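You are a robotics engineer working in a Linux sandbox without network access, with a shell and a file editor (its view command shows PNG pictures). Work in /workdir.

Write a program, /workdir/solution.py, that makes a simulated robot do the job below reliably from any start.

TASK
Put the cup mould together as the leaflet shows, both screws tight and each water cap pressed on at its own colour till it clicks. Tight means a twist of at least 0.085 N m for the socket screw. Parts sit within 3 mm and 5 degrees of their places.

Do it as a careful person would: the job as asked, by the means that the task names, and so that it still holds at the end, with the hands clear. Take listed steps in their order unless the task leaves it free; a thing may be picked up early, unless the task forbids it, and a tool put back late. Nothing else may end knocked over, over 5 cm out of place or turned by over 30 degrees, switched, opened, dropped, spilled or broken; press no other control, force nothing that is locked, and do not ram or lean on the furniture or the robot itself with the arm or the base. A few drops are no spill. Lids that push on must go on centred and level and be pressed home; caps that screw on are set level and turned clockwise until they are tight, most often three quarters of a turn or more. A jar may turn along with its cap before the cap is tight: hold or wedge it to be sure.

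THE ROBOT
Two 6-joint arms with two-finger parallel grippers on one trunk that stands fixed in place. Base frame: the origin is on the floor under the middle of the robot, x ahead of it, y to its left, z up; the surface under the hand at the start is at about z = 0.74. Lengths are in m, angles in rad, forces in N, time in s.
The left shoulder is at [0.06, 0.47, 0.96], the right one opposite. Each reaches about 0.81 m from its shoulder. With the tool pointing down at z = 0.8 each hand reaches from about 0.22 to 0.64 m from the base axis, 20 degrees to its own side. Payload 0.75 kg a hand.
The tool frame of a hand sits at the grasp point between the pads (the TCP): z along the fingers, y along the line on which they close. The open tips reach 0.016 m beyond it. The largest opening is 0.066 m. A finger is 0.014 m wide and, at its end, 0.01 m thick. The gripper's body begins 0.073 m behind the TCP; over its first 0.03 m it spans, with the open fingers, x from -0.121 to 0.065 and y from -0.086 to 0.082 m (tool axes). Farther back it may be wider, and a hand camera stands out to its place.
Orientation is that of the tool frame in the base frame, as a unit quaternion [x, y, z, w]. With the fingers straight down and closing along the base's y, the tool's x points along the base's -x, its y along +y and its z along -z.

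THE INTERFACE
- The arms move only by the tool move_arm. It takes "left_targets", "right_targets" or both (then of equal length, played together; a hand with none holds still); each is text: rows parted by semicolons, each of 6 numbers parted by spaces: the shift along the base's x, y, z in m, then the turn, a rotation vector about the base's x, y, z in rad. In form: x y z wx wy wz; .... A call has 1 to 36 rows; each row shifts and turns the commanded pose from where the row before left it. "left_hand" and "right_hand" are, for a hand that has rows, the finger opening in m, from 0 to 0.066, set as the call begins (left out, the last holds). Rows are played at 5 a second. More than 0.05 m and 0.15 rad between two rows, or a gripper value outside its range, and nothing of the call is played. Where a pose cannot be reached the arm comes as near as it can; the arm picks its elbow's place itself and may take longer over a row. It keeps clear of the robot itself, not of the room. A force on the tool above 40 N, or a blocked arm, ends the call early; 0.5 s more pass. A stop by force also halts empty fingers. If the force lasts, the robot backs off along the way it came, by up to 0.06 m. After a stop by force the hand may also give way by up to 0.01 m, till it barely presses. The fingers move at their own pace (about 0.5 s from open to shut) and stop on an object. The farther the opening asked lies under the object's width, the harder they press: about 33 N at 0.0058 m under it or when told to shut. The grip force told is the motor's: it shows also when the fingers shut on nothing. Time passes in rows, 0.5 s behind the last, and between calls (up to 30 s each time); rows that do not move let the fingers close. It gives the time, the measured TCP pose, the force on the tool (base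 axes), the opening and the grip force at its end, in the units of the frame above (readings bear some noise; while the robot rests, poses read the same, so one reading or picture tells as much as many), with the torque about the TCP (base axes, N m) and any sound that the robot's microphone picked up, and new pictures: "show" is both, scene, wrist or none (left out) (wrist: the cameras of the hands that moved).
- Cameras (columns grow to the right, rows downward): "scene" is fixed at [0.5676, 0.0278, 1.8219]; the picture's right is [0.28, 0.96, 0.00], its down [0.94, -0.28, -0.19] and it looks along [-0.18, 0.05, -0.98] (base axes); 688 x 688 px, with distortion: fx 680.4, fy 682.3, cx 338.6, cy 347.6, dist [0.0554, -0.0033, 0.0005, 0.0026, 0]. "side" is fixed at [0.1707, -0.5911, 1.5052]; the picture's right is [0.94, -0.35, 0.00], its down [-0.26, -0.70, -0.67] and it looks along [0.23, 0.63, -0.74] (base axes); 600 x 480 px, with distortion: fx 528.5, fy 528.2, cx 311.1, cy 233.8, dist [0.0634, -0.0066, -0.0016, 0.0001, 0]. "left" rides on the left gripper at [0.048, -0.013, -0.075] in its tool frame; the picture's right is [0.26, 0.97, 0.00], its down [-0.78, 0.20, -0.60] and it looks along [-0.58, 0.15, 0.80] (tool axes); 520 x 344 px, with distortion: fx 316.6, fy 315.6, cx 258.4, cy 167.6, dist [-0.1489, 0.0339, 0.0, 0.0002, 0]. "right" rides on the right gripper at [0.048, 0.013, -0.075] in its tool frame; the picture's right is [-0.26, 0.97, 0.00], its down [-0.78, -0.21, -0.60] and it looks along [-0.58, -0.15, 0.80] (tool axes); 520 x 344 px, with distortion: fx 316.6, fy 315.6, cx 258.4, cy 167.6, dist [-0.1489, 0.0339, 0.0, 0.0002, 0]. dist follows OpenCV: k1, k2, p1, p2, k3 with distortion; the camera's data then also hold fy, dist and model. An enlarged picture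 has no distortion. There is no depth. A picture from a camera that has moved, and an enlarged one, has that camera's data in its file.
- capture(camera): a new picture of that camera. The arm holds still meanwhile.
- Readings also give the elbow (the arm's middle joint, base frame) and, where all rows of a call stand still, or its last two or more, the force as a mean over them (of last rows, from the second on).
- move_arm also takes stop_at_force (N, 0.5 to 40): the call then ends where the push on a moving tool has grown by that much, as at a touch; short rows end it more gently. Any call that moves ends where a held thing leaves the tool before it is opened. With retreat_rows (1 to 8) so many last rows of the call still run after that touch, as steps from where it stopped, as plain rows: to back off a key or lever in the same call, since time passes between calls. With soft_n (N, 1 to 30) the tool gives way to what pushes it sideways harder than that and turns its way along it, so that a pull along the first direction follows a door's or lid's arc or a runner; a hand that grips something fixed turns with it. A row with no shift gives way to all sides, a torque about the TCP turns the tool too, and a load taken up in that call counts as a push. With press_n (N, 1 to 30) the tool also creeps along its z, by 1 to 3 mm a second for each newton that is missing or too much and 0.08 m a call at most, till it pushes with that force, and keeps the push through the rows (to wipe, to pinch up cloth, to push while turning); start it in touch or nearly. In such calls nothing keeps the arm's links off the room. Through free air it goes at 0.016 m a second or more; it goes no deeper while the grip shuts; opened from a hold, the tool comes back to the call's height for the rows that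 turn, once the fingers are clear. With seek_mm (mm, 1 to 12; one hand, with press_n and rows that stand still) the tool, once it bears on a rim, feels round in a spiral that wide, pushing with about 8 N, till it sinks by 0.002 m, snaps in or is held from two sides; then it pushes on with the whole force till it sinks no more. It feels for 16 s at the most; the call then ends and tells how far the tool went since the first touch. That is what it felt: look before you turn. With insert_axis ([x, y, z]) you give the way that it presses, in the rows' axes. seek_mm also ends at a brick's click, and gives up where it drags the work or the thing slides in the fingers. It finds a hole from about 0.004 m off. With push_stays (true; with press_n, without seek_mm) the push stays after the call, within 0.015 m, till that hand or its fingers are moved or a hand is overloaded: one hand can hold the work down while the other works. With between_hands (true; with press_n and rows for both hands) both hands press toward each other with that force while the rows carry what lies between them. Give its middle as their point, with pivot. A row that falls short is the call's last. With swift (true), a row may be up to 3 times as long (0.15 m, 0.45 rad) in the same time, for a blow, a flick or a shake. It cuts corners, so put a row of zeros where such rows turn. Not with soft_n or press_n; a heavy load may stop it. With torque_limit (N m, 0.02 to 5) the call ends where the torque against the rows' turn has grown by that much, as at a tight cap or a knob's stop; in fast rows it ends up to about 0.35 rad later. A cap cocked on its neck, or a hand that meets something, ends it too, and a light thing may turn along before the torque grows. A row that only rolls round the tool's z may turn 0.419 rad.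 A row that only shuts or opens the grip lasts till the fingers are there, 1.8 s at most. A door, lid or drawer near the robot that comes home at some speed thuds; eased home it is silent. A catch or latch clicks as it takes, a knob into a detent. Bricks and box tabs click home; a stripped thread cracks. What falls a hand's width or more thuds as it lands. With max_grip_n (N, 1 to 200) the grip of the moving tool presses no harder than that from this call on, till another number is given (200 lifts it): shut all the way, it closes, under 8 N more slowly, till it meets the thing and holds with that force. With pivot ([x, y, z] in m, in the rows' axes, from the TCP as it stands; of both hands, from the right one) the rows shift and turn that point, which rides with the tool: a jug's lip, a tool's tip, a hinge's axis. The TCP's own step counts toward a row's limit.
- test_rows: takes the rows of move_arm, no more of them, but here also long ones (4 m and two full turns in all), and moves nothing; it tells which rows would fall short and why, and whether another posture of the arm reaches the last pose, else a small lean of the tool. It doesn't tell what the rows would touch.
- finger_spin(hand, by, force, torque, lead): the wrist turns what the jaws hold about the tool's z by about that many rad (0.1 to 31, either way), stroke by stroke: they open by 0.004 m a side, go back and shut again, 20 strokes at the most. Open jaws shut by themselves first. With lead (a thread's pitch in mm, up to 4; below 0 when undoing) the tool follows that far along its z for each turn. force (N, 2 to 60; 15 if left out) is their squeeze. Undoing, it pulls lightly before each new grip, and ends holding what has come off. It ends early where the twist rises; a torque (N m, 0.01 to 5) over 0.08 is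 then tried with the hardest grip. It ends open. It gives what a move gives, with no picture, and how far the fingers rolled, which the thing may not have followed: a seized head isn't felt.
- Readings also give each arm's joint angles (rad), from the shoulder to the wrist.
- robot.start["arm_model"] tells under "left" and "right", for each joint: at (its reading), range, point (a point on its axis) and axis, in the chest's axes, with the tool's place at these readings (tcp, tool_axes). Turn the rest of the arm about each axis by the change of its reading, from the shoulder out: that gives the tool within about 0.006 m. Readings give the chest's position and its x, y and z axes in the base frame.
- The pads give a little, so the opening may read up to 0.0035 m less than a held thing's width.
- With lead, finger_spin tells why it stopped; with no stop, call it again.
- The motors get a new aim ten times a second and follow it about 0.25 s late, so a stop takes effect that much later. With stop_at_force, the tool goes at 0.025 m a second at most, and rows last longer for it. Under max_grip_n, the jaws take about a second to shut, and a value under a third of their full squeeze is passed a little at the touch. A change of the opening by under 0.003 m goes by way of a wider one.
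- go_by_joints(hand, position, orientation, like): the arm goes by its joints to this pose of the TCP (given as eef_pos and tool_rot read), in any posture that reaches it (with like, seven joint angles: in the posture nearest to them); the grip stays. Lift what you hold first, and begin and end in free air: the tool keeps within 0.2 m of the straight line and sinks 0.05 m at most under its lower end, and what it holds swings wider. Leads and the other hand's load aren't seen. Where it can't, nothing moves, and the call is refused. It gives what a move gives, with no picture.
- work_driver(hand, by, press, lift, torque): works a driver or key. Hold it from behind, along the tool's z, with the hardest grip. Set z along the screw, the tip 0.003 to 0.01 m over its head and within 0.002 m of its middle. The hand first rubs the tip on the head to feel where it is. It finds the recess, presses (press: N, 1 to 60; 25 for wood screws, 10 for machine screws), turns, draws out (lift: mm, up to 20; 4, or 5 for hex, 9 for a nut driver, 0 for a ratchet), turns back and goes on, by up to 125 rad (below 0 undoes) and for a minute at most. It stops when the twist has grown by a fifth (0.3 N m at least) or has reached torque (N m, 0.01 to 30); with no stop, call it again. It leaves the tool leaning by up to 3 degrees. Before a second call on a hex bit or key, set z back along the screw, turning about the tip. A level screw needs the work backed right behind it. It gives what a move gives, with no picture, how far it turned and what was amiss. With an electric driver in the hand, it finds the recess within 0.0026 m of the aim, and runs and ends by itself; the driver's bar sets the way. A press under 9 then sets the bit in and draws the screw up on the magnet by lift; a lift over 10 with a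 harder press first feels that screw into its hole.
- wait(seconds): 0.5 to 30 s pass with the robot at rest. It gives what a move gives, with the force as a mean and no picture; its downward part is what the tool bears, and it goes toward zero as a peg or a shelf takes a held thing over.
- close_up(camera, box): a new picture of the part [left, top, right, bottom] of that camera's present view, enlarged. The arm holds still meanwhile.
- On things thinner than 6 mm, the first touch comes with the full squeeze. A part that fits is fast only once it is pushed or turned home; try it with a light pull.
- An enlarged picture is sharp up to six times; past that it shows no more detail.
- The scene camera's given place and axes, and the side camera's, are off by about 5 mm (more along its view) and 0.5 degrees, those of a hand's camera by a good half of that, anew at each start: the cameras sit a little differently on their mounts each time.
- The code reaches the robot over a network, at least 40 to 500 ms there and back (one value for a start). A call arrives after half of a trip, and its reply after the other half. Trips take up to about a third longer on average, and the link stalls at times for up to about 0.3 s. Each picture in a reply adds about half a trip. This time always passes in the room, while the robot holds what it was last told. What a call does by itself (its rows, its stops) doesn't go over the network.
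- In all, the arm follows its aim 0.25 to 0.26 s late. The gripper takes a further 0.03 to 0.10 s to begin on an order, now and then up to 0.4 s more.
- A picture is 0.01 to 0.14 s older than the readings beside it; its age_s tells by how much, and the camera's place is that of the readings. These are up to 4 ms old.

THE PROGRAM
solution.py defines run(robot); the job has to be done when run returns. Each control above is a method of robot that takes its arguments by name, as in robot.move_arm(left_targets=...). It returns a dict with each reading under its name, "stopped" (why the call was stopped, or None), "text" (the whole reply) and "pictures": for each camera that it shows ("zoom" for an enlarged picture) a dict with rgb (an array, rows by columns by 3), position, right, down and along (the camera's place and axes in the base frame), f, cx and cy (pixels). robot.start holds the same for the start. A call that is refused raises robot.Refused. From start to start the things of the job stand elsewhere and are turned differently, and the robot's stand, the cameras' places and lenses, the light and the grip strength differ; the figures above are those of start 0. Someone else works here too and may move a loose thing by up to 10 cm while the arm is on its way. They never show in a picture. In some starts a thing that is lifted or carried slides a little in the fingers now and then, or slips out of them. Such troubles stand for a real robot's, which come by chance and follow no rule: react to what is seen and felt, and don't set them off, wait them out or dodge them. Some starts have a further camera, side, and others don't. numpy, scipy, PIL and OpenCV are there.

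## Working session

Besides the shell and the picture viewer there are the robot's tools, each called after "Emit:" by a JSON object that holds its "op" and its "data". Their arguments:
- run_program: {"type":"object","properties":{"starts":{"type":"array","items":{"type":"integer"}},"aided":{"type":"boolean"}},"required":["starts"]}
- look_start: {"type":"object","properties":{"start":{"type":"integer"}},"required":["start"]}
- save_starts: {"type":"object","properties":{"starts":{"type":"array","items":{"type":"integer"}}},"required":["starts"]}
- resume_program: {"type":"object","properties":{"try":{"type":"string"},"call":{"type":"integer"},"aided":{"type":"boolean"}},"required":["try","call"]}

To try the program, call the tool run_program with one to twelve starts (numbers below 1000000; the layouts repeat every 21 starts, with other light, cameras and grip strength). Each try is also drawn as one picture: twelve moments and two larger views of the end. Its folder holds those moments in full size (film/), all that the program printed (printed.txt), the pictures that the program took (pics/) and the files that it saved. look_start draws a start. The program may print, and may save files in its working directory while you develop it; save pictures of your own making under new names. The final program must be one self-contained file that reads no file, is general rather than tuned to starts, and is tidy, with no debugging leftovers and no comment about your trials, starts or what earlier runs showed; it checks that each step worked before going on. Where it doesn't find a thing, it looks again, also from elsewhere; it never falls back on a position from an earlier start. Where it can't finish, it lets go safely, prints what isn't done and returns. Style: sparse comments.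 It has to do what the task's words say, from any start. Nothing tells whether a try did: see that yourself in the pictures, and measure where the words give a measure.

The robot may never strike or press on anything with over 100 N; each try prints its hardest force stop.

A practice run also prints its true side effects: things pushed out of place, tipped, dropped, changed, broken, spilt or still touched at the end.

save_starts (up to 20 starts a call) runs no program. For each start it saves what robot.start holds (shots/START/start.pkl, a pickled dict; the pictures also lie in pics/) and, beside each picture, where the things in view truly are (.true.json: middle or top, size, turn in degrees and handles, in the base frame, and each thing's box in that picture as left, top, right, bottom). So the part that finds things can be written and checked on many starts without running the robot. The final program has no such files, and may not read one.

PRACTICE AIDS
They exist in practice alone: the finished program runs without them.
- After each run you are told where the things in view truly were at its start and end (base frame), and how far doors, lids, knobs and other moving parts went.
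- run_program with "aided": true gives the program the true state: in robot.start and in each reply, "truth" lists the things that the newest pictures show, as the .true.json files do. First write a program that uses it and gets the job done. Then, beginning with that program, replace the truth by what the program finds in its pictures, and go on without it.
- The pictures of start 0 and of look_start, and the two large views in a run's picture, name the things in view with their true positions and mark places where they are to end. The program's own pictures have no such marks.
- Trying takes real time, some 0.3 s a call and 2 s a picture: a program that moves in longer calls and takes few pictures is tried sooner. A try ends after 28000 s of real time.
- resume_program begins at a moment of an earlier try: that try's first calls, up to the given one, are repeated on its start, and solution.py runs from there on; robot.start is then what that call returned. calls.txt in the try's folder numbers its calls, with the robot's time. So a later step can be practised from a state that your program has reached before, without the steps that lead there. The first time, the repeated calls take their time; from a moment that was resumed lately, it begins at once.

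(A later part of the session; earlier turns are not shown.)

```bash
cd /workdir; cat src/fitter.py src/scout.py
```

```text
PECKS = 24
COARSE = np.array([0.002, 0.002, 0.001, 0.03, 0.03, 0.03])
SNUG = np.array([0.001, 0.001, 0.0008, 0.02, 0.02, 0.03])
FINE = np.array([0.0005, 0.0005, 0.0015, 0.012, 0.012, 0.05])


class Fitter(Scout):
    """Takes things up and puts them in their places."""

    def take(self, thing, plan):
        arm, kind, hold, stance = plan.arm, thing.kind, plan.hold, plan.take
        turn, giver = stance.turn, self.other(arm)

        def part():
            return thing.T @ turn

        self.travel(arm, arm.way_up(backed(part() @ hold.tool, LOOK_BACK), 0, stance.back - LOOK_BACK), stance.opening)
        arm.opening, arm.retreat = stance.opening, (0, stance.back - LOOK_BACK)
        self.look_at(arm, thing)
        arm.line(backed(part() @ hold.tool, 0.02), 0.012)
        arm.retreat = (0, stance.back - 0.02)
        self.look_at(arm, thing, 6)
        tool = part() @ hold.tool
        arm.retreat = (0, stance.back)
        self.close_in(arm, thing, tool, COARSE if hold.width > 0.015 and stance.cost < 5 else SNUG)
        log("   at grasp", (small_motion(arm.tool() @ inv(tool), apply(tool, PINCH)) * 1e3).round(1))  #D
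        for _ in range(3 if hold.sink else 0):
            if (left := hold.sink + (arm.tool() - tool)[2, 3]) > 0.001:
                arm.dip(apply(tool, PINCH), left)
                log("   sunk", (small_motion(arm.tool() @ inv(tool), apply(tool, PINCH)) * 1e3).round(1), arm.read("contact_force"), ((LOG[-1][5] - arm.q) * 1e3).round(1))  #D
        arm.set_fingers(0)
        log("   gripped", arm.width, arm.read("gripper_force"), (small_motion(arm.tool() @ inv(tool), apply(tool, PINCH)) * 1e3).round(1))  #D
        if not -0.0045 < arm.width - hold.width < 0.002:
            raise Trouble(f"the fingers missed the {kind}")
        grip = inv(hold.tool)
        grip[[0, 2], 3] = (inv(arm.tool()) @ part())[[0, 2], 3]
        arm.load, arm.hold, arm.grip, arm.retreat, arm.shown = thing, hold, grip, stance.way, 1.0
        arm.first_grip = grip  #D
        if giver.load is thing:
            self.let_go(giver, stance, arm.held())
            self.withdraw(giver)
        self.withdraw(arm)
        log("   lifted", arm.width, arm.read("contact_force"))  #D
        arm.check_grip(arm.view())

    def close_in(self, arm, thing, tool, slack):
        """Brings the open fingers round a part; in a tight place they come down where there is most room."""
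        pinch, bodies = apply(tool, PINCH), self.world.bodies(None if thing.round else thing)
        P = apply_each(np.array([tool, backed(tool, 0.006)]), hand_points(arm.side, arm.opening, 4)).reshape(-1, 3)
        shifts = grid((tool[:3, 0], 0.0041, 0.001), (tool[:3, 1], 0.0021, 0.001))
        room = gap(P[gap(P, bodies, 0.01) < 0.009] + shifts[:, None], bodies, 0.004).min(1, initial=0.004)
        beside = pose(p=shifts[(room - 0.2 * np.linalg.norm(shifts, axis=1)).argmax()]) @ tool
        log("   room", round(room[len(room) // 2] * 1e3, 1), round(room.max() * 1e3, 1), ((beside - tool)[:3, 3] * 1e3).round(1))  #D
        for attempt in range(3):
            if attempt or room[len(room) // 2] < 0.0035:
                arm.line(backed(beside, 0.014), 0.005, free=not attempt)
                arm.settle(backed(beside, 0.014), pinch, SNUG * (1, 1, 2, 1, 1, 1), 5)
            arm.line(backed(beside, 0.003), 0.005)
            if any(arm.settle(tool, pinch, widen * slack, 4) for widen in (1, 1.5, 2 + 0.7 * attempt)):
                return
            log("NOTE not settled", (small_motion(arm.tool() @ inv(tool), pinch) * 1e3).round(1))  #D
        raise Trouble("the fingers do not get round the part")

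    def withdraw(self, arm):
        """Leaves by the way that was planned, gently at first."""
        way = arm.way_up(arm.tool(), *arm.retreat)
        if len(way) > 1:
            gentle = [T for A, B in zip(way, way[1:3]) for T in straight(A, B, 0.005)]
            arm.go(gentle + way[3:], free=False)
        arm.retreat = (0, 0)

    def off(self, arm, goal):  #D
        x = small_motion(inv(goal) @ arm.held(), np.zeros(3))  #D
        return np.r_[x[:3] * 1e3, np.degrees(x[3:])].round(2)  #D

    def let_go(self, arm, stance, T):
        arm.load.T, arm.load, arm.retreat = T, None, (0, stance.back)
        arm.relax()
        arm.set_fingers(stance.opening)
        arm.line(backed(arm.tool(), 0.04), 0.008, free=False)
        arm.retreat = (0, stance.back - 0.04)

    def stand(self, arm, stance, spot):
        """Sets the part down on the table."""
        thing, T = arm.load, spot @ stance.turn

        def height():
            return (arm.held() - T)[2, 3]

        def look():
            view = arm.view()
            arm.check_grip(view)
            arm.locate(view, self.world.bodies(thing, self.world.one("leaflet")), [thing.body], doubt=0.001)

        self.travel(arm, arm.way_up(raised(T, 0.016) @ inv(arm.grip)))
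        look()
        for _ in range(4):
            arm.settle(raised(T, 0.004) @ inv(arm.grip), T[:3, 3], np.array([0.003, 0.003, 0.0015, 0.012, 0.012, 0.05]), 8)
            T[:2, 3] = arm.held()[:2, 3]
            for _ in range(4):
                if height() > 0.0004:
                    arm.line(raised(arm.tool(), -0.0003 - height()), 0.002, free=False)
                    log("   lowered", self.off(arm, T), arm.read("contact_force"))  #D
            look()
            log("   standing", self.off(arm, T))  #D
            if height() < 0.002 and (thing.round and thing.fallen or arm.held()[2, :3] @ T[2, :3] > np.cos(0.04)):
                break
        x = small_motion(arm.held() @ inv(T), T[:3, 3]) * (1, 1, 0, 0, 0, 1)
        self.let_go(arm, stance, motion(x, T[:3, 3]) @ T)
        self.look_at(arm, thing)
        self.withdraw(arm)

    def aim_at(self, arm, mouth, slack, tries=4):
        """Holds the load over the mouth, on the line along which the shoulder will lower it."""
        point = mouth[:3, 3]
        for height in (0.003, None):
            height = height or max(arm.held()[2, 3] - point[2], 0.001)
            arm.settle(pose(p=height * arm.slant(point)) @ mouth @ inv(arm.grip), point, slack, tries)
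        log("   ready", self.off(arm, mouth), (((arm.held()[:3, 3] - point) - arm.slant(point) * (arm.held()[2, 3] - point[2]))[:2] * 1e3).round(2))  #D

    def lower(self, arm, seat):
        """Lowers the load toward its seat for as long as it goes."""
        before = np.inf
        while 0.001 < (arm.held() - seat)[2, 3] < before - 0.003:
            before = (arm.held() - seat)[2, 3]
            arm.line(raised(seat, max(before - 0.011, 0)) @ inv(arm.grip), 0.003, free=False)
            log("   down", self.off(arm, seat), arm.read("contact_force"))  #D

    def peck(self, arm, target, mouth, then):
        """Sets the tip of a thin thing on the mouth of its hole again and again, till it sinks in.

        The other hand watches, keeping clear of the poses that the thing is then to take."""
        point, unseen = mouth[:3, 3], 0
        arm.line(raised(mouth, 0.009) @ inv(arm.grip), 0.005)
        posts = self.posts(arm, point, [T @ inv(arm.grip) for T in then])
        self.watch(arm, target, point, posts)
        log("   hovering", self.off(arm, mouth))  #D
        for attempt in range(PECKS):
            self.aim_at(arm, mouth, FINE * (0.8, 0.8, 0.7, 1.5, 1.5, 0.6))
            arm.dip(point, arm.held()[2, 3] - point[2] + 0.003)
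            log("   dipped", self.off(arm, mouth), arm.read("contact_force"))  #D
            unseen = 0 if self.watch(arm, target, point, posts) else unseen + 1
            x, y, z = arm.held()[:3, 3] - point
            log("   pecked", self.off(arm, mouth))  #D
            if not unseen and z < -0.0016 and np.hypot(x, y) < (0.0035 if z < -0.004 else 0.002):
                log("NOTE pecks", arm.load.kind, target.kind, attempt + 1)  #D
                return
            for _ in range(3):
                if arm.held()[2, 3] < point[2] + 0.0012:
                    arm.dip(point, arm.held()[2, 3] - point[2] - 0.003)
            if unseen > 2:
                break
        raise Trouble(f"the {arm.load.kind} does not go into its hole")

    def fit(self, arm, stance, goal):
        """Puts the part into the mould: it is rubbed round the rim till it sinks, and then pressed home."""
        thing, base = arm.load, self.world.one("base")
        step, plate, cap = STEPS[STAGE[thing.kind]], thing.kind in PLATES, "cap" in thing.kind
        rim = (step.rim - step.foot) * MM
        host = base if plate or cap else self.world.top()
        half_turns = round((yaw_of(host.T) - yaw_of(base.T)) / np.pi)
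        level = upright(yaw_of(base.T) + np.pi * half_turns, [*base.T[:2, 3], host.T[2, 3]])
        place = inv(level) @ goal @ stance.turn
        slack = FINE * (1, 1, 1, 1, 1, 0.12) * 1.5 if plate else FINE
        clicks = arm.clicks

        def seat(height=0.0):
            return raised(host.T @ place, height)

        def off():
            return (arm.held() - seat())[:3, 3]

        def height():
            return off()[2] + 0.05 * plate * abs(arm.held()[2, 0])

        def inside():
            return height() < rim - 0.004 and np.hypot(*off()[:2]) < 0.007

        def cocked():
            return arm.held()[2, 2] < np.cos(0.035)

        def rub_in():
            anew = True
            for attempt in range(12):
                if anew:
                    arm.line(seat(rim + 0.005) @ inv(arm.grip), 0.005, free=attempt == 0)
                    self.sight(arm)
                    log("   hover", self.off(arm, seat()))  #D
                    self.aim_at(arm, seat(rim), slack, 3)
                    arm.dip(seat(rim)[:3, 3], off()[2] - rim + 0.0005)
                    log("   touch", self.off(arm, seat()), arm.read("contact_force"))  #D
                arm.rub(arm.held()[:3, 3], 6 + attempt % 3, 0.001 + 0.0004 * min(attempt, 6), -off() * (1, 1, 0))
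                log("   rubbed", self.off(arm, seat()), arm.read("contact_force"))  #D
                self.sight(arm)
                log("   now at", self.off(arm, seat()))  #D
                if inside():
                    log("NOTE slow fit", thing.kind, attempt) if attempt > 2 else 0  #D
                    return
                anew = attempt % 3 == 2 or cocked()
            raise Trouble(f"the {thing.kind} does not go in")

        def press_home():
            for push in (6, 10, 14, 18, 22, 26) if cap else (6, 9, 12):
                self.lower(arm, seat())
                arm.rub(arm.held()[:3, 3], push, 0.00017 * min(push - 6, 6), -off() * (1, 1, 0) * (push > 6))
                log("   pressed", push, self.off(arm, seat()), arm.read("contact_force"))  #D
                self.sight(arm)
                log("   sits", self.off(arm, seat()))  #D
                if arm.clicks > clicks if cap else height() < 0.0015 + 0.0001 * (push - 6):
                    return True
                if cap and push > 6 and height() > 0.0035 or plate and cocked():
                    break
            return False

        self.travel(arm, arm.way_up(seat(max(stance.way[0], rim + 0.014)) @ inv(arm.grip)))
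        self.sight(arm)
        arm.retreat, home = (stance.way[0], 0), False
        try:
            if thing.kind == "screw":
                self.peck(arm, host, seat(rim), [seat()])
                self.lower(arm, seat(0.001))
                self.park(self.other(arm))
            else:
                for _ in range(5 if cap else 1):
                    if not home:
                        rub_in()
                        home = press_home()
        except Trouble:
            if not (arm.lost_load() or inside()):
                raise
        self.let_go(arm, stance, arm.held())
        self.confirm(arm, thing, seat(), home)
        self.withdraw(arm)

    def confirm(self, arm, thing, seat, pressed):
        """Checks in a picture that the part which was let go sits in its place."""
        view = self.sight(arm, thing)
        others, fits = [*self.world.bodies(thing), arm.own_fingers()], []
        for T in (seat,) if pressed else (seat, raised(seat, (thing.T - seat)[2, 3]), thing.T):
            D, share, _ = align(view, [(thing.solids, T)], others, T[:3, 3], [0.0005, 0.0005, 0.004, 0.01, 0.01, 0.005],
                                (12, 8, 6, 4, 3, 2, 2))
            fits.append((share, D @ T))
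        share, T = max(fits, key=first)
        log("   placed", thing.kind, pressed, round(share, 2), (small_motion(T @ inv(seat), seat[:3, 3]) * 1e3).round(1))  #D
        if share < (0.3 if pressed else 0.42):
            raise Trouble(f"the {thing.kind} is not in its place")
        x, y, z = (T - seat)[:3, 3]
        thing.placed = pressed or "cap" not in thing.kind and max(np.hypot(x, y), z) < 0.0022
        thing.T, self.wanted = seat if thing.placed else T, None
        if not thing.placed:
            raise Trouble(f"the {thing.kind} does not go home")


PARKING = (0.92, 1.5, -1.4)
ROBOT_STAND = [slab(400, 1600, 700, 845, at=(-5, 0))]
STAR = np.vstack([np.eye(3), -np.eye(3)])
ROUGH = np.array([0.001, 0.001, 0.001, 1e-4, 1e-4, 1e-4])


def cloud(arm, poses):
    """Points on the forearm, the hand and its load, in all these poses."""
    P = [hand_points(arm.side, OPEN, 20)]
    if arm.load:
        P += [apply(arm.grip, s.skin[::4]) for s in arm.load.solids]
    forearms = [np.linspace(*chain(arm.side, q)[1][2:4], 13) for q in ik(arm.side, np.array(poses))]
    return np.vstack([*apply_each(np.array(poses), np.vstack(P)), *(np.vstack(forearms)[:, None] + 0.04 * STAR)])


def well_apart(vantages, count):
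    """The poses of those vantages that, between them, fix a point best."""
    sights = [(T, (np.eye(3) - np.outer(ray, ray) / (ray @ ray)) / (ray @ ray)) for T, ray in vantages]
    groups = combinations(sights[::1 + len(sights) // (24 if count > 2 else 200)], min(count, len(sights)))
    return [T for T, _ in min(groups, key=lambda g: np.trace(np.linalg.inv(sum(s for _, s in g) + 0.1 * np.eye(3))))]


class Scout:
    """Moves both arms about the table, and looks with them."""

    def __init__(self, robot):
        self.robot = robot
        self.world = World(robot)
        self.arms = [Arm(robot, side) for side in ("left", "right")]
        self.out, self.wanted = list(self.arms), None

    def other(self, arm):
        return self.arms[1 - self.arms.index(arm)]

    def clearance(self, arm, poses):
        P, other = cloud(arm, poses), self.other(arm)
        beside = cKDTree(cloud(other, [other.tool()])).query(P)[0].min() - 0.015
        return min(gap(P, self.world.bodies(arm.load)).min(), beside)

    def route(self, arm, T):
        """A way up to travelling height and across to T that is within reach and clear of things."""
        up = arm.way_up(arm.tool())
        roll = arm.joints(up[-1])[5]
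        up += [up[-1] @ pose(rz(-np.sign(roll) * turn)) for turn in np.arange(0.12, abs(roll) - 2.5, 0.12)]
        a, b = arm.polar(up[-1]), arm.polar(T)
        choices = [[]] + [[np.r_[c[0], r, c[2:]] for c in (a, b)] for r in (0.5, 0.43, 0.36)]
        choices += [[np.r_[(a[0] + b[0]) / 2, 0.3, a[2], (a[3] + b[3]) / 2, 0]]]
        choices += [[np.r_[c[0], r, c[2] + rise, c[3], 0] for c in (a, b)] for r, rise in ((0.4, 0), (0.27, 0.03), (0.4, 0.07))]
        choices += [[c + (0, 0, rise, 0, 0) for c in (a, b)] for rise in (0.05, 0.1)]
        least = min(0.012, self.clearance(arm, [up[-1], T]) - 0.002)
        for via in choices:
            across = np.array(arm.sweep(a, *via, b))
            if arm.reaches(across[:-1]).all() and self.clearance(arm, across) > least:
                return up[1:] + list(across[:-1]) + [T]
            log("   barred", a.round(2), b.round(2), arm.reaches(across[:-1]).mean().round(2), arm.joints(across)[:, 4].min().round(2), round(self.clearance(arm, across), 3), round(least, 3))  #D
        raise Trouble(f"no way for the {arm.side} arm")

    def travel(self, arm, way, opening=None):
        """Goes to the upper end of the way, and down it."""
        other = self.other(arm)
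        if other in self.out and not other.load:
            self.park(other)
        self.out = [arm] + [other] * (other in self.out)
        arm.go(self.route(arm, way[-1]) + way[-2::-1], opening)

    def park(self, arm, bearing=PARKING[0]):
        arm.go(self.route(arm, arm.folded(bearing)))
        self.out = [a for a in self.out if a is not arm] + [arm] * (bearing < 0)

    def clear_view(self):
        """Parks each arm where it hides least of the table from the scene camera."""
        eye = np.array(self.robot.start["pictures"]["scene"]["position"])
        for arm in sorted(self.arms, key=lambda a: a not in self.out):
            bearing = min(PARKING, key=lambda b: arm.shadow(arm.folded(b), eye) + 0.02 * PARKING.index(b))
            if arm in self.out or bearing != PARKING[0]:
                self.park(arm, bearing)

    def lookout(self, arm, point, turn, lean, distance=None):
        """A pose at travelling height from which the hand's camera looks at the point, or as near as it gets."""
        bearing = np.arctan2(*(point - SHOULDER[arm.side])[1::-1])
        R = tool_rot(bearing + turn, lean)
        eye, along = R @ arm.mount[:3, 3], R @ rot((0, 0.1, 0)) @ arm.mount[:3, 2]
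        distance = distance or np.hypot(*along[:2]) * (point[2] - TRAVEL - eye[2]) / along[2]
        return arm.ascent(pose(R, [*(point - eye)[:2] - distance * along[:2] / np.hypot(*along[:2]), TRAVEL]), 0)[0]

    def calibrate(self, arm):
        world, views = self.world, []
        centre = world.one("base").middle
        own = min((t.middle for t in world.things if t.loose), key=lambda p: abs(p[1] - 0.8 * SHOULDER[arm.side][1]))
        for point, turn, lean in ((own, 0, 0), (centre, 0, 0.05), (centre, 0.7, 0.15), (centre, -0.7, 0.15), (centre, 0, 0.4)):
            T = self.lookout(arm, point, turn, lean)
            if arm.reaches(T):
                self.travel(arm, [T], OPEN)
                views.append(arm.view())
        arm.calibrate_mount(views)
        bodies = world.bodies(world.one("leaflet"))
        shares = [arm.locate(view, bodies, doubt=0.0003) for view in views[1:] + views[:1]]
        if sum(share > 0.55 for share in shares) < 2:
            raise Trouble(f"the {arm.side} hand's camera does not find the mould")
        for view in views:
            view.T = arm.tool(view.q) @ arm.mount
            world.look_with_hand(view, arm.own_fingers(view.q))

    def look_round(self, place, turn=0.0):
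        """Looks at what stands round this place on the table with a hand's camera."""
        point, options = np.r_[place[:2], TABLE], []
        for arm, lean in product(self.arms, (0.3, 0.5, 0.7, 0.9)):
            T = self.lookout(arm, point, turn, lean)
            if arm.reaches(T) and self.clearance(arm, [T]) > 0.02:
                x, y, z = apply(inv(T @ arm.mount), point)
                options.append((np.hypot(x / z, y / z + 0.1) + 0.2 * lean + 0.2 * (arm not in self.out), arm, T))
        if options:
            _, arm, T = min(options, key=first)
            self.travel(arm, [T], OPEN)
            view = arm.view()
            arm.locate(view, self.world.bodies(self.world.one("leaflet")), doubt=0.001)
            self.world.look_with_hand(view, arm.own_fingers())

    def look_from_above(self):
        self.clear_view()
        return self.world.look_again("scene")

    def search(self, places=()):
        """Looks for the missing parts: at the likely places, then from the scene camera, then all over the table."""
        def look(how, *where):
            known, changes = world.things[:], ()
            with suppress(Trouble):
                changes = how(*where) if world.missing() else ()
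                for thing in [t for t in world.things if t not in known and t.kind in world.upset and t.round]:
                    self.examine(thing, True)
            return changes

        world = self.world
        for place in places:
            look(self.look_round, place)
        for place, kind in product([*look(self.look_from_above), *places[:1]] if world.upset else (), sorted(world.upset)):
            if kind in world.missing() and kind not in PLATES:
                foot = np.r_[place[:2], TABLE]
                level = heights(foot, [t.body for t in world.things if t.kind == "base" or t.kind in PLATES])
                world.things.append(Thing(kind, pose(p=foot + level * UP)))
                self.examine(world.things[-1], False)
        for turn, place in product((0.8, -0.8), places):
            look(self.look_round, place, turn)
        for k, y in enumerate(np.arange(-0.45, 0.5, 0.18)):
            for x in (0.33, 0.5, 0.65)[::(-1) ** k]:
                look(self.look_round, (x, y))

    def examine(self, thing, seen):
        """Makes sure, in enlarged pictures from several sides, of a part that may have fallen over."""
        world, point, looks = self.world, thing.middle, []
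        found = [(arm, list(self.vantages(arm, point, [self.other(arm).folded(PARKING[0])], thing))) for arm in self.arms]
        arm, vantages = max(found, key=lambda f: len(f[1]) + 5 * (f[0] in self.out))
        for post in well_apart(vantages, 3):
            self.travel(arm, [post], OPEN)
            view = arm.view()
            arm.locate(view, world.bodies(thing, world.one("leaflet")), doubt=0.001)
            near = arm.enlarge(view, point, 0.16)
            near.white = table_colour(view, [arm.own_fingers(), *world.bodies()])
            looks.append((near, arm.own_fingers()))
            keep("examine", CALLS[3], thing.kind, thing.T.copy(), arm.own_fingers()[1], arm.width, near.white, near)  #D
        score, T = world.best_posture(thing, looks) if looks else (seen, thing.T)
        log("NOTE examined", thing.kind, seen, round(score, 2), Thing(thing.kind, T).middle, T[:3, 2].round(2))  #D
        tell_truth(thing.kind)  #D
        world.things.remove(thing)
        if score > 0.34 and not world.taken(thing.kind, T):
            world.things.append(Thing(thing.kind, T))
            world.things[-1].examined = True
        elif seen:
            world.not_there.append(thing)

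    def look_at(self, arm, thing, reach=9):
        """Sets a standing part's place right from the hand's picture; a mere glimpse of it tells no distance."""
        world, view = self.world, arm.view()
        others = world.bodies(thing, world.one("leaflet"))
        arm.locate(view, [*others, thing.body], doubt=0.001)
        others += [arm.own_fingers(), self.other(arm).own_fingers()]
        T = slide(view, thing.solids, thing.T, others, reach, 0.004 if self.other(arm).load is thing else 1e-6)
        shown = true_face(view, thing.kind, T, others) if thing.kind in PLATES and thing.kind in world.upset else T
        score, sight, _ = match(view, thing.solids, shown, others)
        log("   seen", thing.kind, round(score, 2), round(sight, 2), ((T - thing.T)[:3, 3] * 1e3).round(1))  #D
        if score < 0.36:
            world.not_there.append(Thing(thing.kind, thing.T))
            raise Trouble(f"the {thing.kind} is not where it was")
        ray, shift = (T - view.T)[:2, 3], (T - thing.T)[:2, 3]
        if sight < 0.4 and np.linalg.norm(shift) < 0.004:
            T[:2, 3] -= ray * (ray @ shift) / (ray @ ray)
        thing.T = shown
        if shown is not T:
            self.wanted = None
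            raise Trouble(f"the {thing.kind} lies the other way up")

    def sight(self, arm, but=None):
        """Takes a picture at the mould, and from it the places of the hand, its load and the top plate."""
        view, things = arm.view(), self.world.things
        if arm.load:
            arm.check_grip(view)
        fixed = [t for t in things if t is not but and (t.placed or t.kind in ("base", "rack", "holder"))]
        hiding = [t.body for t in things if t.kind != "leaflet" and t not in fixed]
        arm.locate(view, [t.body for t in fixed], [*hiding, self.other(arm).own_fingers()])
        top = self.world.top()
        if top.loose and top is not but:
            others = [*self.world.bodies(top), arm.own_fingers()]
            D, seen, _ = align(view, [top.body], others, top.T[:3, 3], [4e-4, 4e-4, 1e-6, 1e-6, 1e-6, 0.002], (3, 2, 2))
            if seen > 0.6:
                top.T = D @ top.T
            log("   top", round(seen, 2), ((top.T - self.world.one("base").T)[:2, 3] * 1e3).round(2))  #D
        return view

    def vantages(self, arm, point, poses, but=None):
        """The poses, clear of the other hand in these poses, from which the point shows; each with its line of sight."""
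        other = self.other(arm)
        taken, bodies = cKDTree(cloud(other, poses)), self.world.bodies(other.load, but)
        screens = [*bodies, other.own_fingers(), (ROBOT_STAND, np.eye(4))]
        for turn, lean, distance in product(np.linspace(-1.2, 1.2, 9), (0.2, 0.45, 0.7, 0.9), (0.15, 0.22, 0.28, 0.34, 0.42)):
            T = self.lookout(arm, point, turn, lean, distance)
            eye, (x, y, z) = (T @ arm.mount)[:3, 3], apply(inv(T @ arm.mount), point)
            if abs(x) < 0.25 * z and -0.4 * z < y < 0.15 * z and strain(arm, T) < 5:
                P, marks = cloud(arm, [T]), point + np.outer((0.002, 0.015), UP)
                if taken.query(P)[0].min() > 0.04 and gap(P, bodies).min() > 0.02:
                    if not hidden(marks, eye, [*screens, (fingers(OPEN, 3.0), T)]).any():
                        yield T, point - eye

    def posts(self, arm, point, poses):
        """Two vantages from which the other hand sees where something is."""
        found = list(self.vantages(self.other(arm), point, [*poses, *arm.way_up(arm.tool(), *arm.retreat)]))
        log("   posts", len(found), [((T @ self.other(arm).mount)[:3, 3] - point).round(2) for T in well_apart(found, 2)])  #D
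        return well_apart(found, 2)

    def watch(self, arm, target, point, posts):
        """Measures, with the other hand's camera, how the load stands to the target at the point; False if unseen."""
        helper, thing, world, looks = self.other(arm), arm.load, self.world, []
        arm.feel_load()
        thing.T = arm.held()
        for post in posts:
            if np.linalg.norm((helper.tool() - post)[:3, 3]) > 0.01:
                self.travel(helper, [post], OPEN)
            view, hands = helper.view(), [arm.own_fingers(), helper.own_fingers()]
            helper.locate(view, world.bodies(thing, world.one("leaflet")), [thing.body, *hands], 0.0005)
            near = helper.enlarge(view, (point + thing.T[:3, 3]) / 2 + 0.01 * UP, 0.065)
            D, seen, _ = pinpoint(near, [target.body], [*world.bodies(target), *hands], point, np.diag(ROUGH) ** 2)
            log("   target", round(seen, 2), (small_motion(D, point)[:3] * 1e3).round(2))  #D
            if seen > 0.3:
                view.T, near.T = inv(D) @ view.T, inv(D) @ near.T
            looks += [(picture, [*world.bodies(thing), *hands]) for picture in (view, near)[thing.kind != "key":]]
            keep("watch", CALLS[3], target.kind, target.T.copy(), thing.kind, thing.T.copy(), None, arm.own_fingers()[1], arm.width, view, near)  #D
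        thing.T, score = track(looks, *thing.body) if looks else (thing.T, 1.0)
        arm.grip = inv(arm.tool()) @ thing.T
        posts.reverse()
        return score > 0.3
```

```bash
cd /workdir; for s in 70 78 81 71 66 67; do echo "=== $s"; grep "NOTE\|TROUBLE\|sunk\|gripped" runs/030_start$s/log.txt | cut -c1-200; done
```

```text
=== 70
[32 p17 108s 269r 51c] NOTE move screw False lean 15 cost 4 18 sink 0.0 w 10 skew 0 open 24
[36 p19 131s 278r 52c] TROUBLE the screw is not where it was
[57 p33 190s 410r 92c] NOTE examined screw True 0.57 [ 0.5833 -0.1211  0.7597] [0.05 0.03 1.  ]
[57 p33 190s 423r 96c] NOTE move screw False lean 29 cost 5 4 sink 0.0 w 10 skew 0 open 24
[75 p35 245s 449r 97c]    gripped 0.0086 32.9 [ -0.2   1.   -0.7  -7.5 -10.  -10.4]
[88 p39 270s 475r 100c] NOTE early done [(array([ 0.517, -0.221,  0.74 ]), np.False_), (array([0.281, 0.017, 0.74 ]), np.False_)]
[100 p41 294s 489r 102c]    gripped 0.0082 33.0 [-0.2 -0.6 -0.2  9.5 19.9 10.9]
[104 p42 307s 498r 102c] NOTE dropped [0.5281 0.0481 0.758 ]
[126 p56 367s 588r 128c] NOTE examined screw True 0.55 [0.4988 0.0333 0.7443] [-0.5  -0.86  0.11]
[126 p56 367s 619r 146c] NOTE move screw True lean -84 cost 3 11 sink 0.0 w 6 skew 0 open 12
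[142 p58 413s 637r 147c]    gripped 0.0033 32.7 [ 1.1 -0.9  0.7  0.4 -5.3 -5.6]
[158 p62 445s 663r 151c] NOTE early done [(array([0.281, 0.017, 0.74 ]), np.False_), (array([0.352, 0.188, 0.743]), np.True_)]
[160 p62 457s 667r 151c] NOTE end
=== 78
[36 p20 112s 261r 49c] NOTE move screw False lean 22 cost 2 3 sink 0.0 w 10 skew 0 open 24
[57 p22 154s 283r 50c]    gripped 0.0081 32.9 [-2.9  2.8  0.  -1.1 -0.4  2.9]
[73 p26 184s 313r 56c] NOTE early done [(array([0.28, 0.02, 0.74]), np.False_), (array([ 0.536, -0.11 ,  0.74 ]), np.False_)]
[82 p28 204s 328r 58c]    gripped 0.0084 33.2 [ -0.1  -0.6  -0.3   0.5 -10.7   3.6]
[86 p29 217s 339r 59c] NOTE dropped [ 0.5539 -0.0996  0.758 ]
[99 p36 250s 391r 70c] NOTE examined screw True 0.68 [ 0.5538 -0.1028  0.752 ] [0. 0. 1.]
[99 p36 250s 398r 73c] NOTE early done [(array([ 0.536, -0.11 ,  0.74 ]), np.False_), (array([ 0.554, -0.103,  0.74 ]), np.False_)]
[107 p38 276s 412r 75c]    gripped 0.0089 32.1 [ 0.3  1.1  0.2  7.7  5.5 19.2]
[111 p39 289s 421r 75c] NOTE dropped [0.5629 0.0514 0.758 ]
[126 p46 332s 471r 86c] NOTE examined screw True 0.45 [0.5666 0.0154 0.7443] [-0.61 -0.78  0.11]
[126 p46 332s 476r 90c] NOTE move screw True lean -45 cost 3 2 sink 0.0 w 10 skew 0 open 20
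[149 p48 389s 503r 91c] NOTE not settled [-3.5  2.6 -1.3 14.7 -5.3  7.8]
[158 p48 404s 509r 91c] TROUBLE the right arm was stopped: stopped in row 5 (right hand): the force on the tool passed its limit at 40 N (the readings are from after the stop); the commanded pose is n
[173 p55 446s 570r 110c] NOTE examined screw True 0.34 [0.5633 0.0233 0.7443] [-0.79 -0.6   0.11]
[173 p55 446s 580r 114c] NOTE move screw True lean -45 cost 3 4 sink 0.0 w 10 skew 0 open 20
[187 p57 500s 604r 115c]    gripped 0.0087 32.9 [ -0.1   1.1  -1.3   9.7 -14.   10.2]
[204 p61 533s 633r 118c] NOTE early done [(array([ 0.554, -0.103,  0.74 ]), np.False_), (array([0.284, 0.023, 0.74 ]), np.False_)]
[212 p63 554s 648r 120c]    gripped 0.0089 33.0 [-1.1  0.2  0.1 16.6  2.6 -1.4]
[216 p64 567s 656r 121c] NOTE dropped [ 0.5411 -0.0999  0.758 ]
[240 p80 630s 727r 151c] NOTE examined screw True 0.75 [ 0.545  -0.1021  0.752 ] [0. 0. 1.]
[240 p80 630s 730r 154c] NOTE move screw False lean 15 cost 2 1 sink 0.0 w 10 skew 0 open 24
[250 p82 656s 741r 155c]    gripped 0.0083 32.9 [-0.3  0.1  0.5  4.4 -3.4  4.8]
[262 p86 681s 760r 159c] NOTE early done [(array([ 0.554, -0.103,  0.74 ]), np.False_), (array([0.278, 0.017, 0.74 ]), np.False_)]
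[265 p86 694s 765r 159c] NOTE end
=== 81
[32 p18 120s 243r 45c] NOTE move screw False lean 29 cost 2 1 sink 0.0 w 10 skew 0 open 24
[48 p20 175s 268r 46c]    gripped 0.0082 33.0 [ 0.3  0.5 -0.9 -2.2 -8.7  8.7]
[61 p24 205s 302r 51c] NOTE early done [(array([0.603, 0.359, 0.74 ]), np.False_), (array([0.6  , 0.201, 0.74 ]), np.False_)]
[71 p26 230s 315r 53c]    gripped 0.0091 32.9 [-0.2 -1.6  0.6 -4.6 -6.7 -6.9]
[75 p27 244s 325r 53c] NOTE dropped [0.6118 0.2252 0.758 ]
[89 p34 284s 377r 65c] NOTE examined screw True 0.66 [0.6103 0.2234 0.752 ] [0. 0. 1.]
[89 p34 284s 385r 68c] NOTE move screw False lean 22 cost 1 2 sink 0.0 w 10 skew 0 open 24
[103 p36 320s 401r 69c]    gripped 0.0091 32.9 [ 0.4  0.  -0.1 -0.8  0.7  2.7]
[116 p40 351s 430r 73c] NOTE early done [(array([0.6  , 0.201, 0.74 ]), np.False_), (array([0.599, 0.363, 0.74 ]), np.False_)]
[126 p42 376s 445r 74c]    gripped 0.0084 33.5 [  0.7   0.3  -0.3  -3.1 -18.2  -9.4]
[130 p43 390s 454r 74c] NOTE dropped [0.6181 0.1204 0.758 ]
[144 p50 429s 492r 84c] NOTE examined screw True 0.64 [0.6173 0.1177 0.752 ] [0. 0. 1.]
[144 p50 429s 496r 85c] NOTE move screw False lean 22 cost 1 2 sink 0.0 w 10 skew 0 open 24
[154 p52 456s 507r 86c]    gripped 0.0084 33.2 [ 0.7 -1.   1.6 -5.3 -3.6 -5. ]
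[169 p56 489s 535r 90c] NOTE early done [(array([0.6  , 0.201, 0.74 ]), np.False_), (array([0.602, 0.359, 0.74 ]), np.False_)]
[176 p58 507s 546r 91c]    gripped 0.009 32.6 [ -0.1  -0.8  -0.5  -6.3 -10.9  -9.1]
[180 p59 521s 555r 91c] NOTE dropped [0.6104 0.1056 0.758 ]
[201 p73 585s 637r 114c] NOTE examined screw True 0.45 [0.5936 0.1097 0.7443] [-0.37  0.92  0.11]
[201 p73 585s 640r 115c] NOTE move screw True lean 54 cost 6 17 sink 0.0 w 10 skew 0 open 16
[212 p75 616s 652r 116c]    gripped 0.0082 33.2 [-0.7 -1.4  0.4  1.8 -3.3 11.5]
[227 p79 652s 682r 120c] NOTE early done [(array([0.6  , 0.201, 0.74 ]), np.False_), (array([0.601, 0.361, 0.74 ]), np.False_)]
[229 p79 664s 686r 120c] NOTE end
=== 71
[36 p21 120s 241r 42c] NOTE move ring False lean 29 cost 2 2 sink 0.0 w 38 skew 0 open 52
[48 p23 163s 264r 43c]    gripped 0.0358 33.2 [ -0.2   0.8  -1.5 -13.6  10.6  -8.6]
[62 p27 194s 304r 49c] NOTE move screw False lean 29 cost 2 0 sink 0.0 w 10 skew 0 open 24
[79 p29 242s 329r 51c]    gripped 0.0087 33.2 [-1.1 -0.8 -0.4 -3.5 -1.5 -1.1]
[93 p33 274s 375r 60c] NOTE move screw False lean 36 cost 2 1 sink 0.0 w 10 skew 0 open 24
[110 p35 324s 398r 61c]    gripped 0.009 32.7 [ 0.6  0.2  0.1 -6.3 -4.9 -3.6]
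[140 p41 381s 446r 65c] NOTE early done [(array([0.381, 0.059, 0.74 ]), np.False_), (array([ 0.347, -0.084,  0.74 ]), np.False_)]
[147 p43 400s 458r 67c]    gripped 0.0085 32.9 [ 0.4 -0.3 -0.  -3.   2.9  0.4]
[151 p44 414s 467r 67c] NOTE dropped [0.5748 0.0717 0.758 ]
[165 p51 450s 506r 77c] NOTE examined screw True 0.64 [0.5763 0.0713 0.752 ] [0. 0. 1.]
[165 p51 450s 513r 80c] NOTE move screw False lean 22 cost 1 1 sink 0.0 w 10 skew 0 open 24
[181 p53 488s 533r 81c]    gripped 0.0086 33.2 [ 0.6  0.   0.1  0.1 -2.9 -0.2]
[196 p57 519s 559r 84c] NOTE early done [(array([ 0.347, -0.084,  0.74 ]), np.False_), (array([0.38 , 0.062, 0.74 ]), np.False_)]
[206 p59 542s 572r 87c]    gripped 0.0089 33.0 [ 0.1  0.5  0.1  1.2  4.8 -2.8]
[210 p60 556s 581r 87c] NOTE dropped [0.572  0.0556 0.758 ]
[224 p67 592s 614r 96c] NOTE examined screw True 0.65 [0.5723 0.0525 0.752 ] [0. 0. 1.]
[224 p67 592s 616r 98c] NOTE move screw False lean 29 cost 2 0 sink 0.0 w 10 skew 0 open 24
[236 p69 624s 629r 99c]    gripped 0.009 33.0 [ 0.5  0.7  1.1 -4.2 -5.9  8. ]
[251 p73 658s 658r 103c] NOTE early done [(array([ 0.347, -0.084,  0.74 ]), np.False_), (array([0.38 , 0.062, 0.74 ]), np.False_)]
[254 p73 672s 662r 103c] NOTE end
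=== 66
[41 p25 113s 268r 51c] NOTE move screw False lean 29 cost 2 0 sink 0.0 w 10 skew 0 open 24
[61 p27 165s 297r 53c] NOTE not settled [ 0.8 -0.5  1.6 -6.8 -6.9 -0.2]
[70 p27 178s 303r 53c]    gripped 0.0085 32.7 [  0.7  -0.9   0.1 -14.9 -13.1  -0.7]
[85 p31 204s 331r 58c] NOTE early done [(array([ 0.543, -0.108,  0.74 ]), np.False_), (array([0.6  , 0.299, 0.74 ]), np.False_)]
[97 p33 228s 346r 60c]    gripped 0.0088 33.3 [-0.3  0.4 -0.6 12.3 -8.2  9.9]
[101 p34 240s 356r 61c] NOTE dropped [ 0.5486 -0.0221  0.758 ]
[118 p41 286s 410r 71c] NOTE examined screw True 0.67 [ 0.5458 -0.0239  0.752 ] [0. 0. 1.]
[118 p41 286s 421r 74c] NOTE move screw False lean 22 cost 1 1 sink 0.0 w 10 skew 0 open 24
[127 p43 309s 432r 75c]    gripped 0.0085 33.0 [ 0.2 -0.1  0.1  3.7 -5.7  3.3]
[142 p47 336s 464r 80c] NOTE early done [(array([ 0.543, -0.108,  0.74 ]), np.False_), (array([0.3  , 0.058, 0.74 ]), np.False_)]
[150 p49 353s 476r 82c]    gripped 0.0085 32.2 [  1.5  -0.8   0.    7.1 -12.8  -0.9]
[154 p50 365s 486r 83c] NOTE dropped [ 0.5469 -0.1029  0.758 ]
[184 p72 425s 603r 121c] NOTE examined screw True 0.33 [ 0.5499 -0.1131  0.7443] [ 0.12 -0.99  0.11]
[194 p78 468s 650r 136c] NOTE examined screw False 0.35 [ 0.55   -0.1105  0.7434] [ 0.07 -0.98  0.19]
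[194 p78 468s 664r 148c] NOTE move screw True lean -63 cost 5 7 sink 0.0 w 10 skew 12 open 20
[214 p80 533s 690r 149c]    gripped 0.0085 32.4 [-0.5 -0.   0.5  0.2 -3.3  1.7]
[228 p84 562s 714r 153c] NOTE early done [(array([ 0.543, -0.108,  0.74 ]), np.False_), (array([ 0.506, -0.335,  0.743]), np.True_)]
[231 p84 574s 719r 154c] NOTE end
=== 67
[38 p22 112s 275r 49c] NOTE move screw False lean 41 cost 3 1 sink 0.0 w 10 skew 0 open 24
[52 p24 159s 295r 50c]    gripped 0.0086 33.1 [-0.6  0.2 -0.2 -6.  -5.6 -4.3]
[66 p28 188s 339r 58c] NOTE early done [(array([ 0.32, -0.04,  0.74]), np.False_), (array([ 0.558, -0.157,  0.74 ]), np.False_)]
[79 p30 227s 365r 61c]    gripped 0.0081 33.0 [ 0.3  0.9 -0.3  2.  -0.7  1.4]
[83 p31 240s 373r 61c] NOTE dropped [ 0.5403 -0.0923  0.758 ]
[96 p38 272s 424r 72c] NOTE examined screw True 0.68 [ 0.541  -0.0932  0.752 ] [0. 0. 1.]
[96 p38 272s 436r 77c] NOTE move screw False lean 15 cost 1 0 sink 0.0 w 10 skew 0 open 24
[107 p40 300s 450r 78c]    gripped 0.0087 33.1 [ 0.4  0.2  0.2 -0.9 -6.9  6.2]
[120 p44 325s 476r 81c] NOTE early done [(array([ 0.558, -0.157,  0.74 ]), np.False_), (array([ 0.321, -0.043,  0.74 ]), np.False_)]
[130 p46 347s 489r 83c]    gripped 0.009 32.9 [-0.5  0.3 -0.3 -0.  -0.2  6.7]
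[134 p47 359s 497r 84c] NOTE dropped [ 0.5687 -0.0542  0.758 ]
[161 p66 425s 602r 113c] NOTE examined screw True 0.65 [ 0.5714 -0.052   0.752 ] [0. 0. 1.]
[161 p66 425s 611r 117c] NOTE move screw False lean 29 cost 2 2 sink 0.0 w 10 skew 0 open 24
[170 p68 453s 624r 118c]    gripped 0.0081 33.3 [ 2.1  0.5  3.8  5.8 -6.8  5.2]
[183 p72 477s 642r 119c] TROUBLE the screw is not where it was
[198 p80 517s 677r 133c] NOTE examined screw True 0.51 [ 0.299  -0.0349  0.7443] [-0.78 -0.61  0.11]
[198 p80 517s 703r 154c] NOTE move screw True lean 84 cost 2 1 sink 0.0 w 10 skew 0 open 24
[211 p82 574s 723r 155c]    gripped 0.0083 32.8 [-1.3 -0.  -0.2  0.5 -2.4  4.6]
[223 p86 601s 745r 161c] NOTE early done [(array([ 0.558, -0.157,  0.74 ]), np.False_), (array([0.361, 0.157, 0.743]), np.True_)]
[225 p86 614s 750r 161c] NOTE end
```

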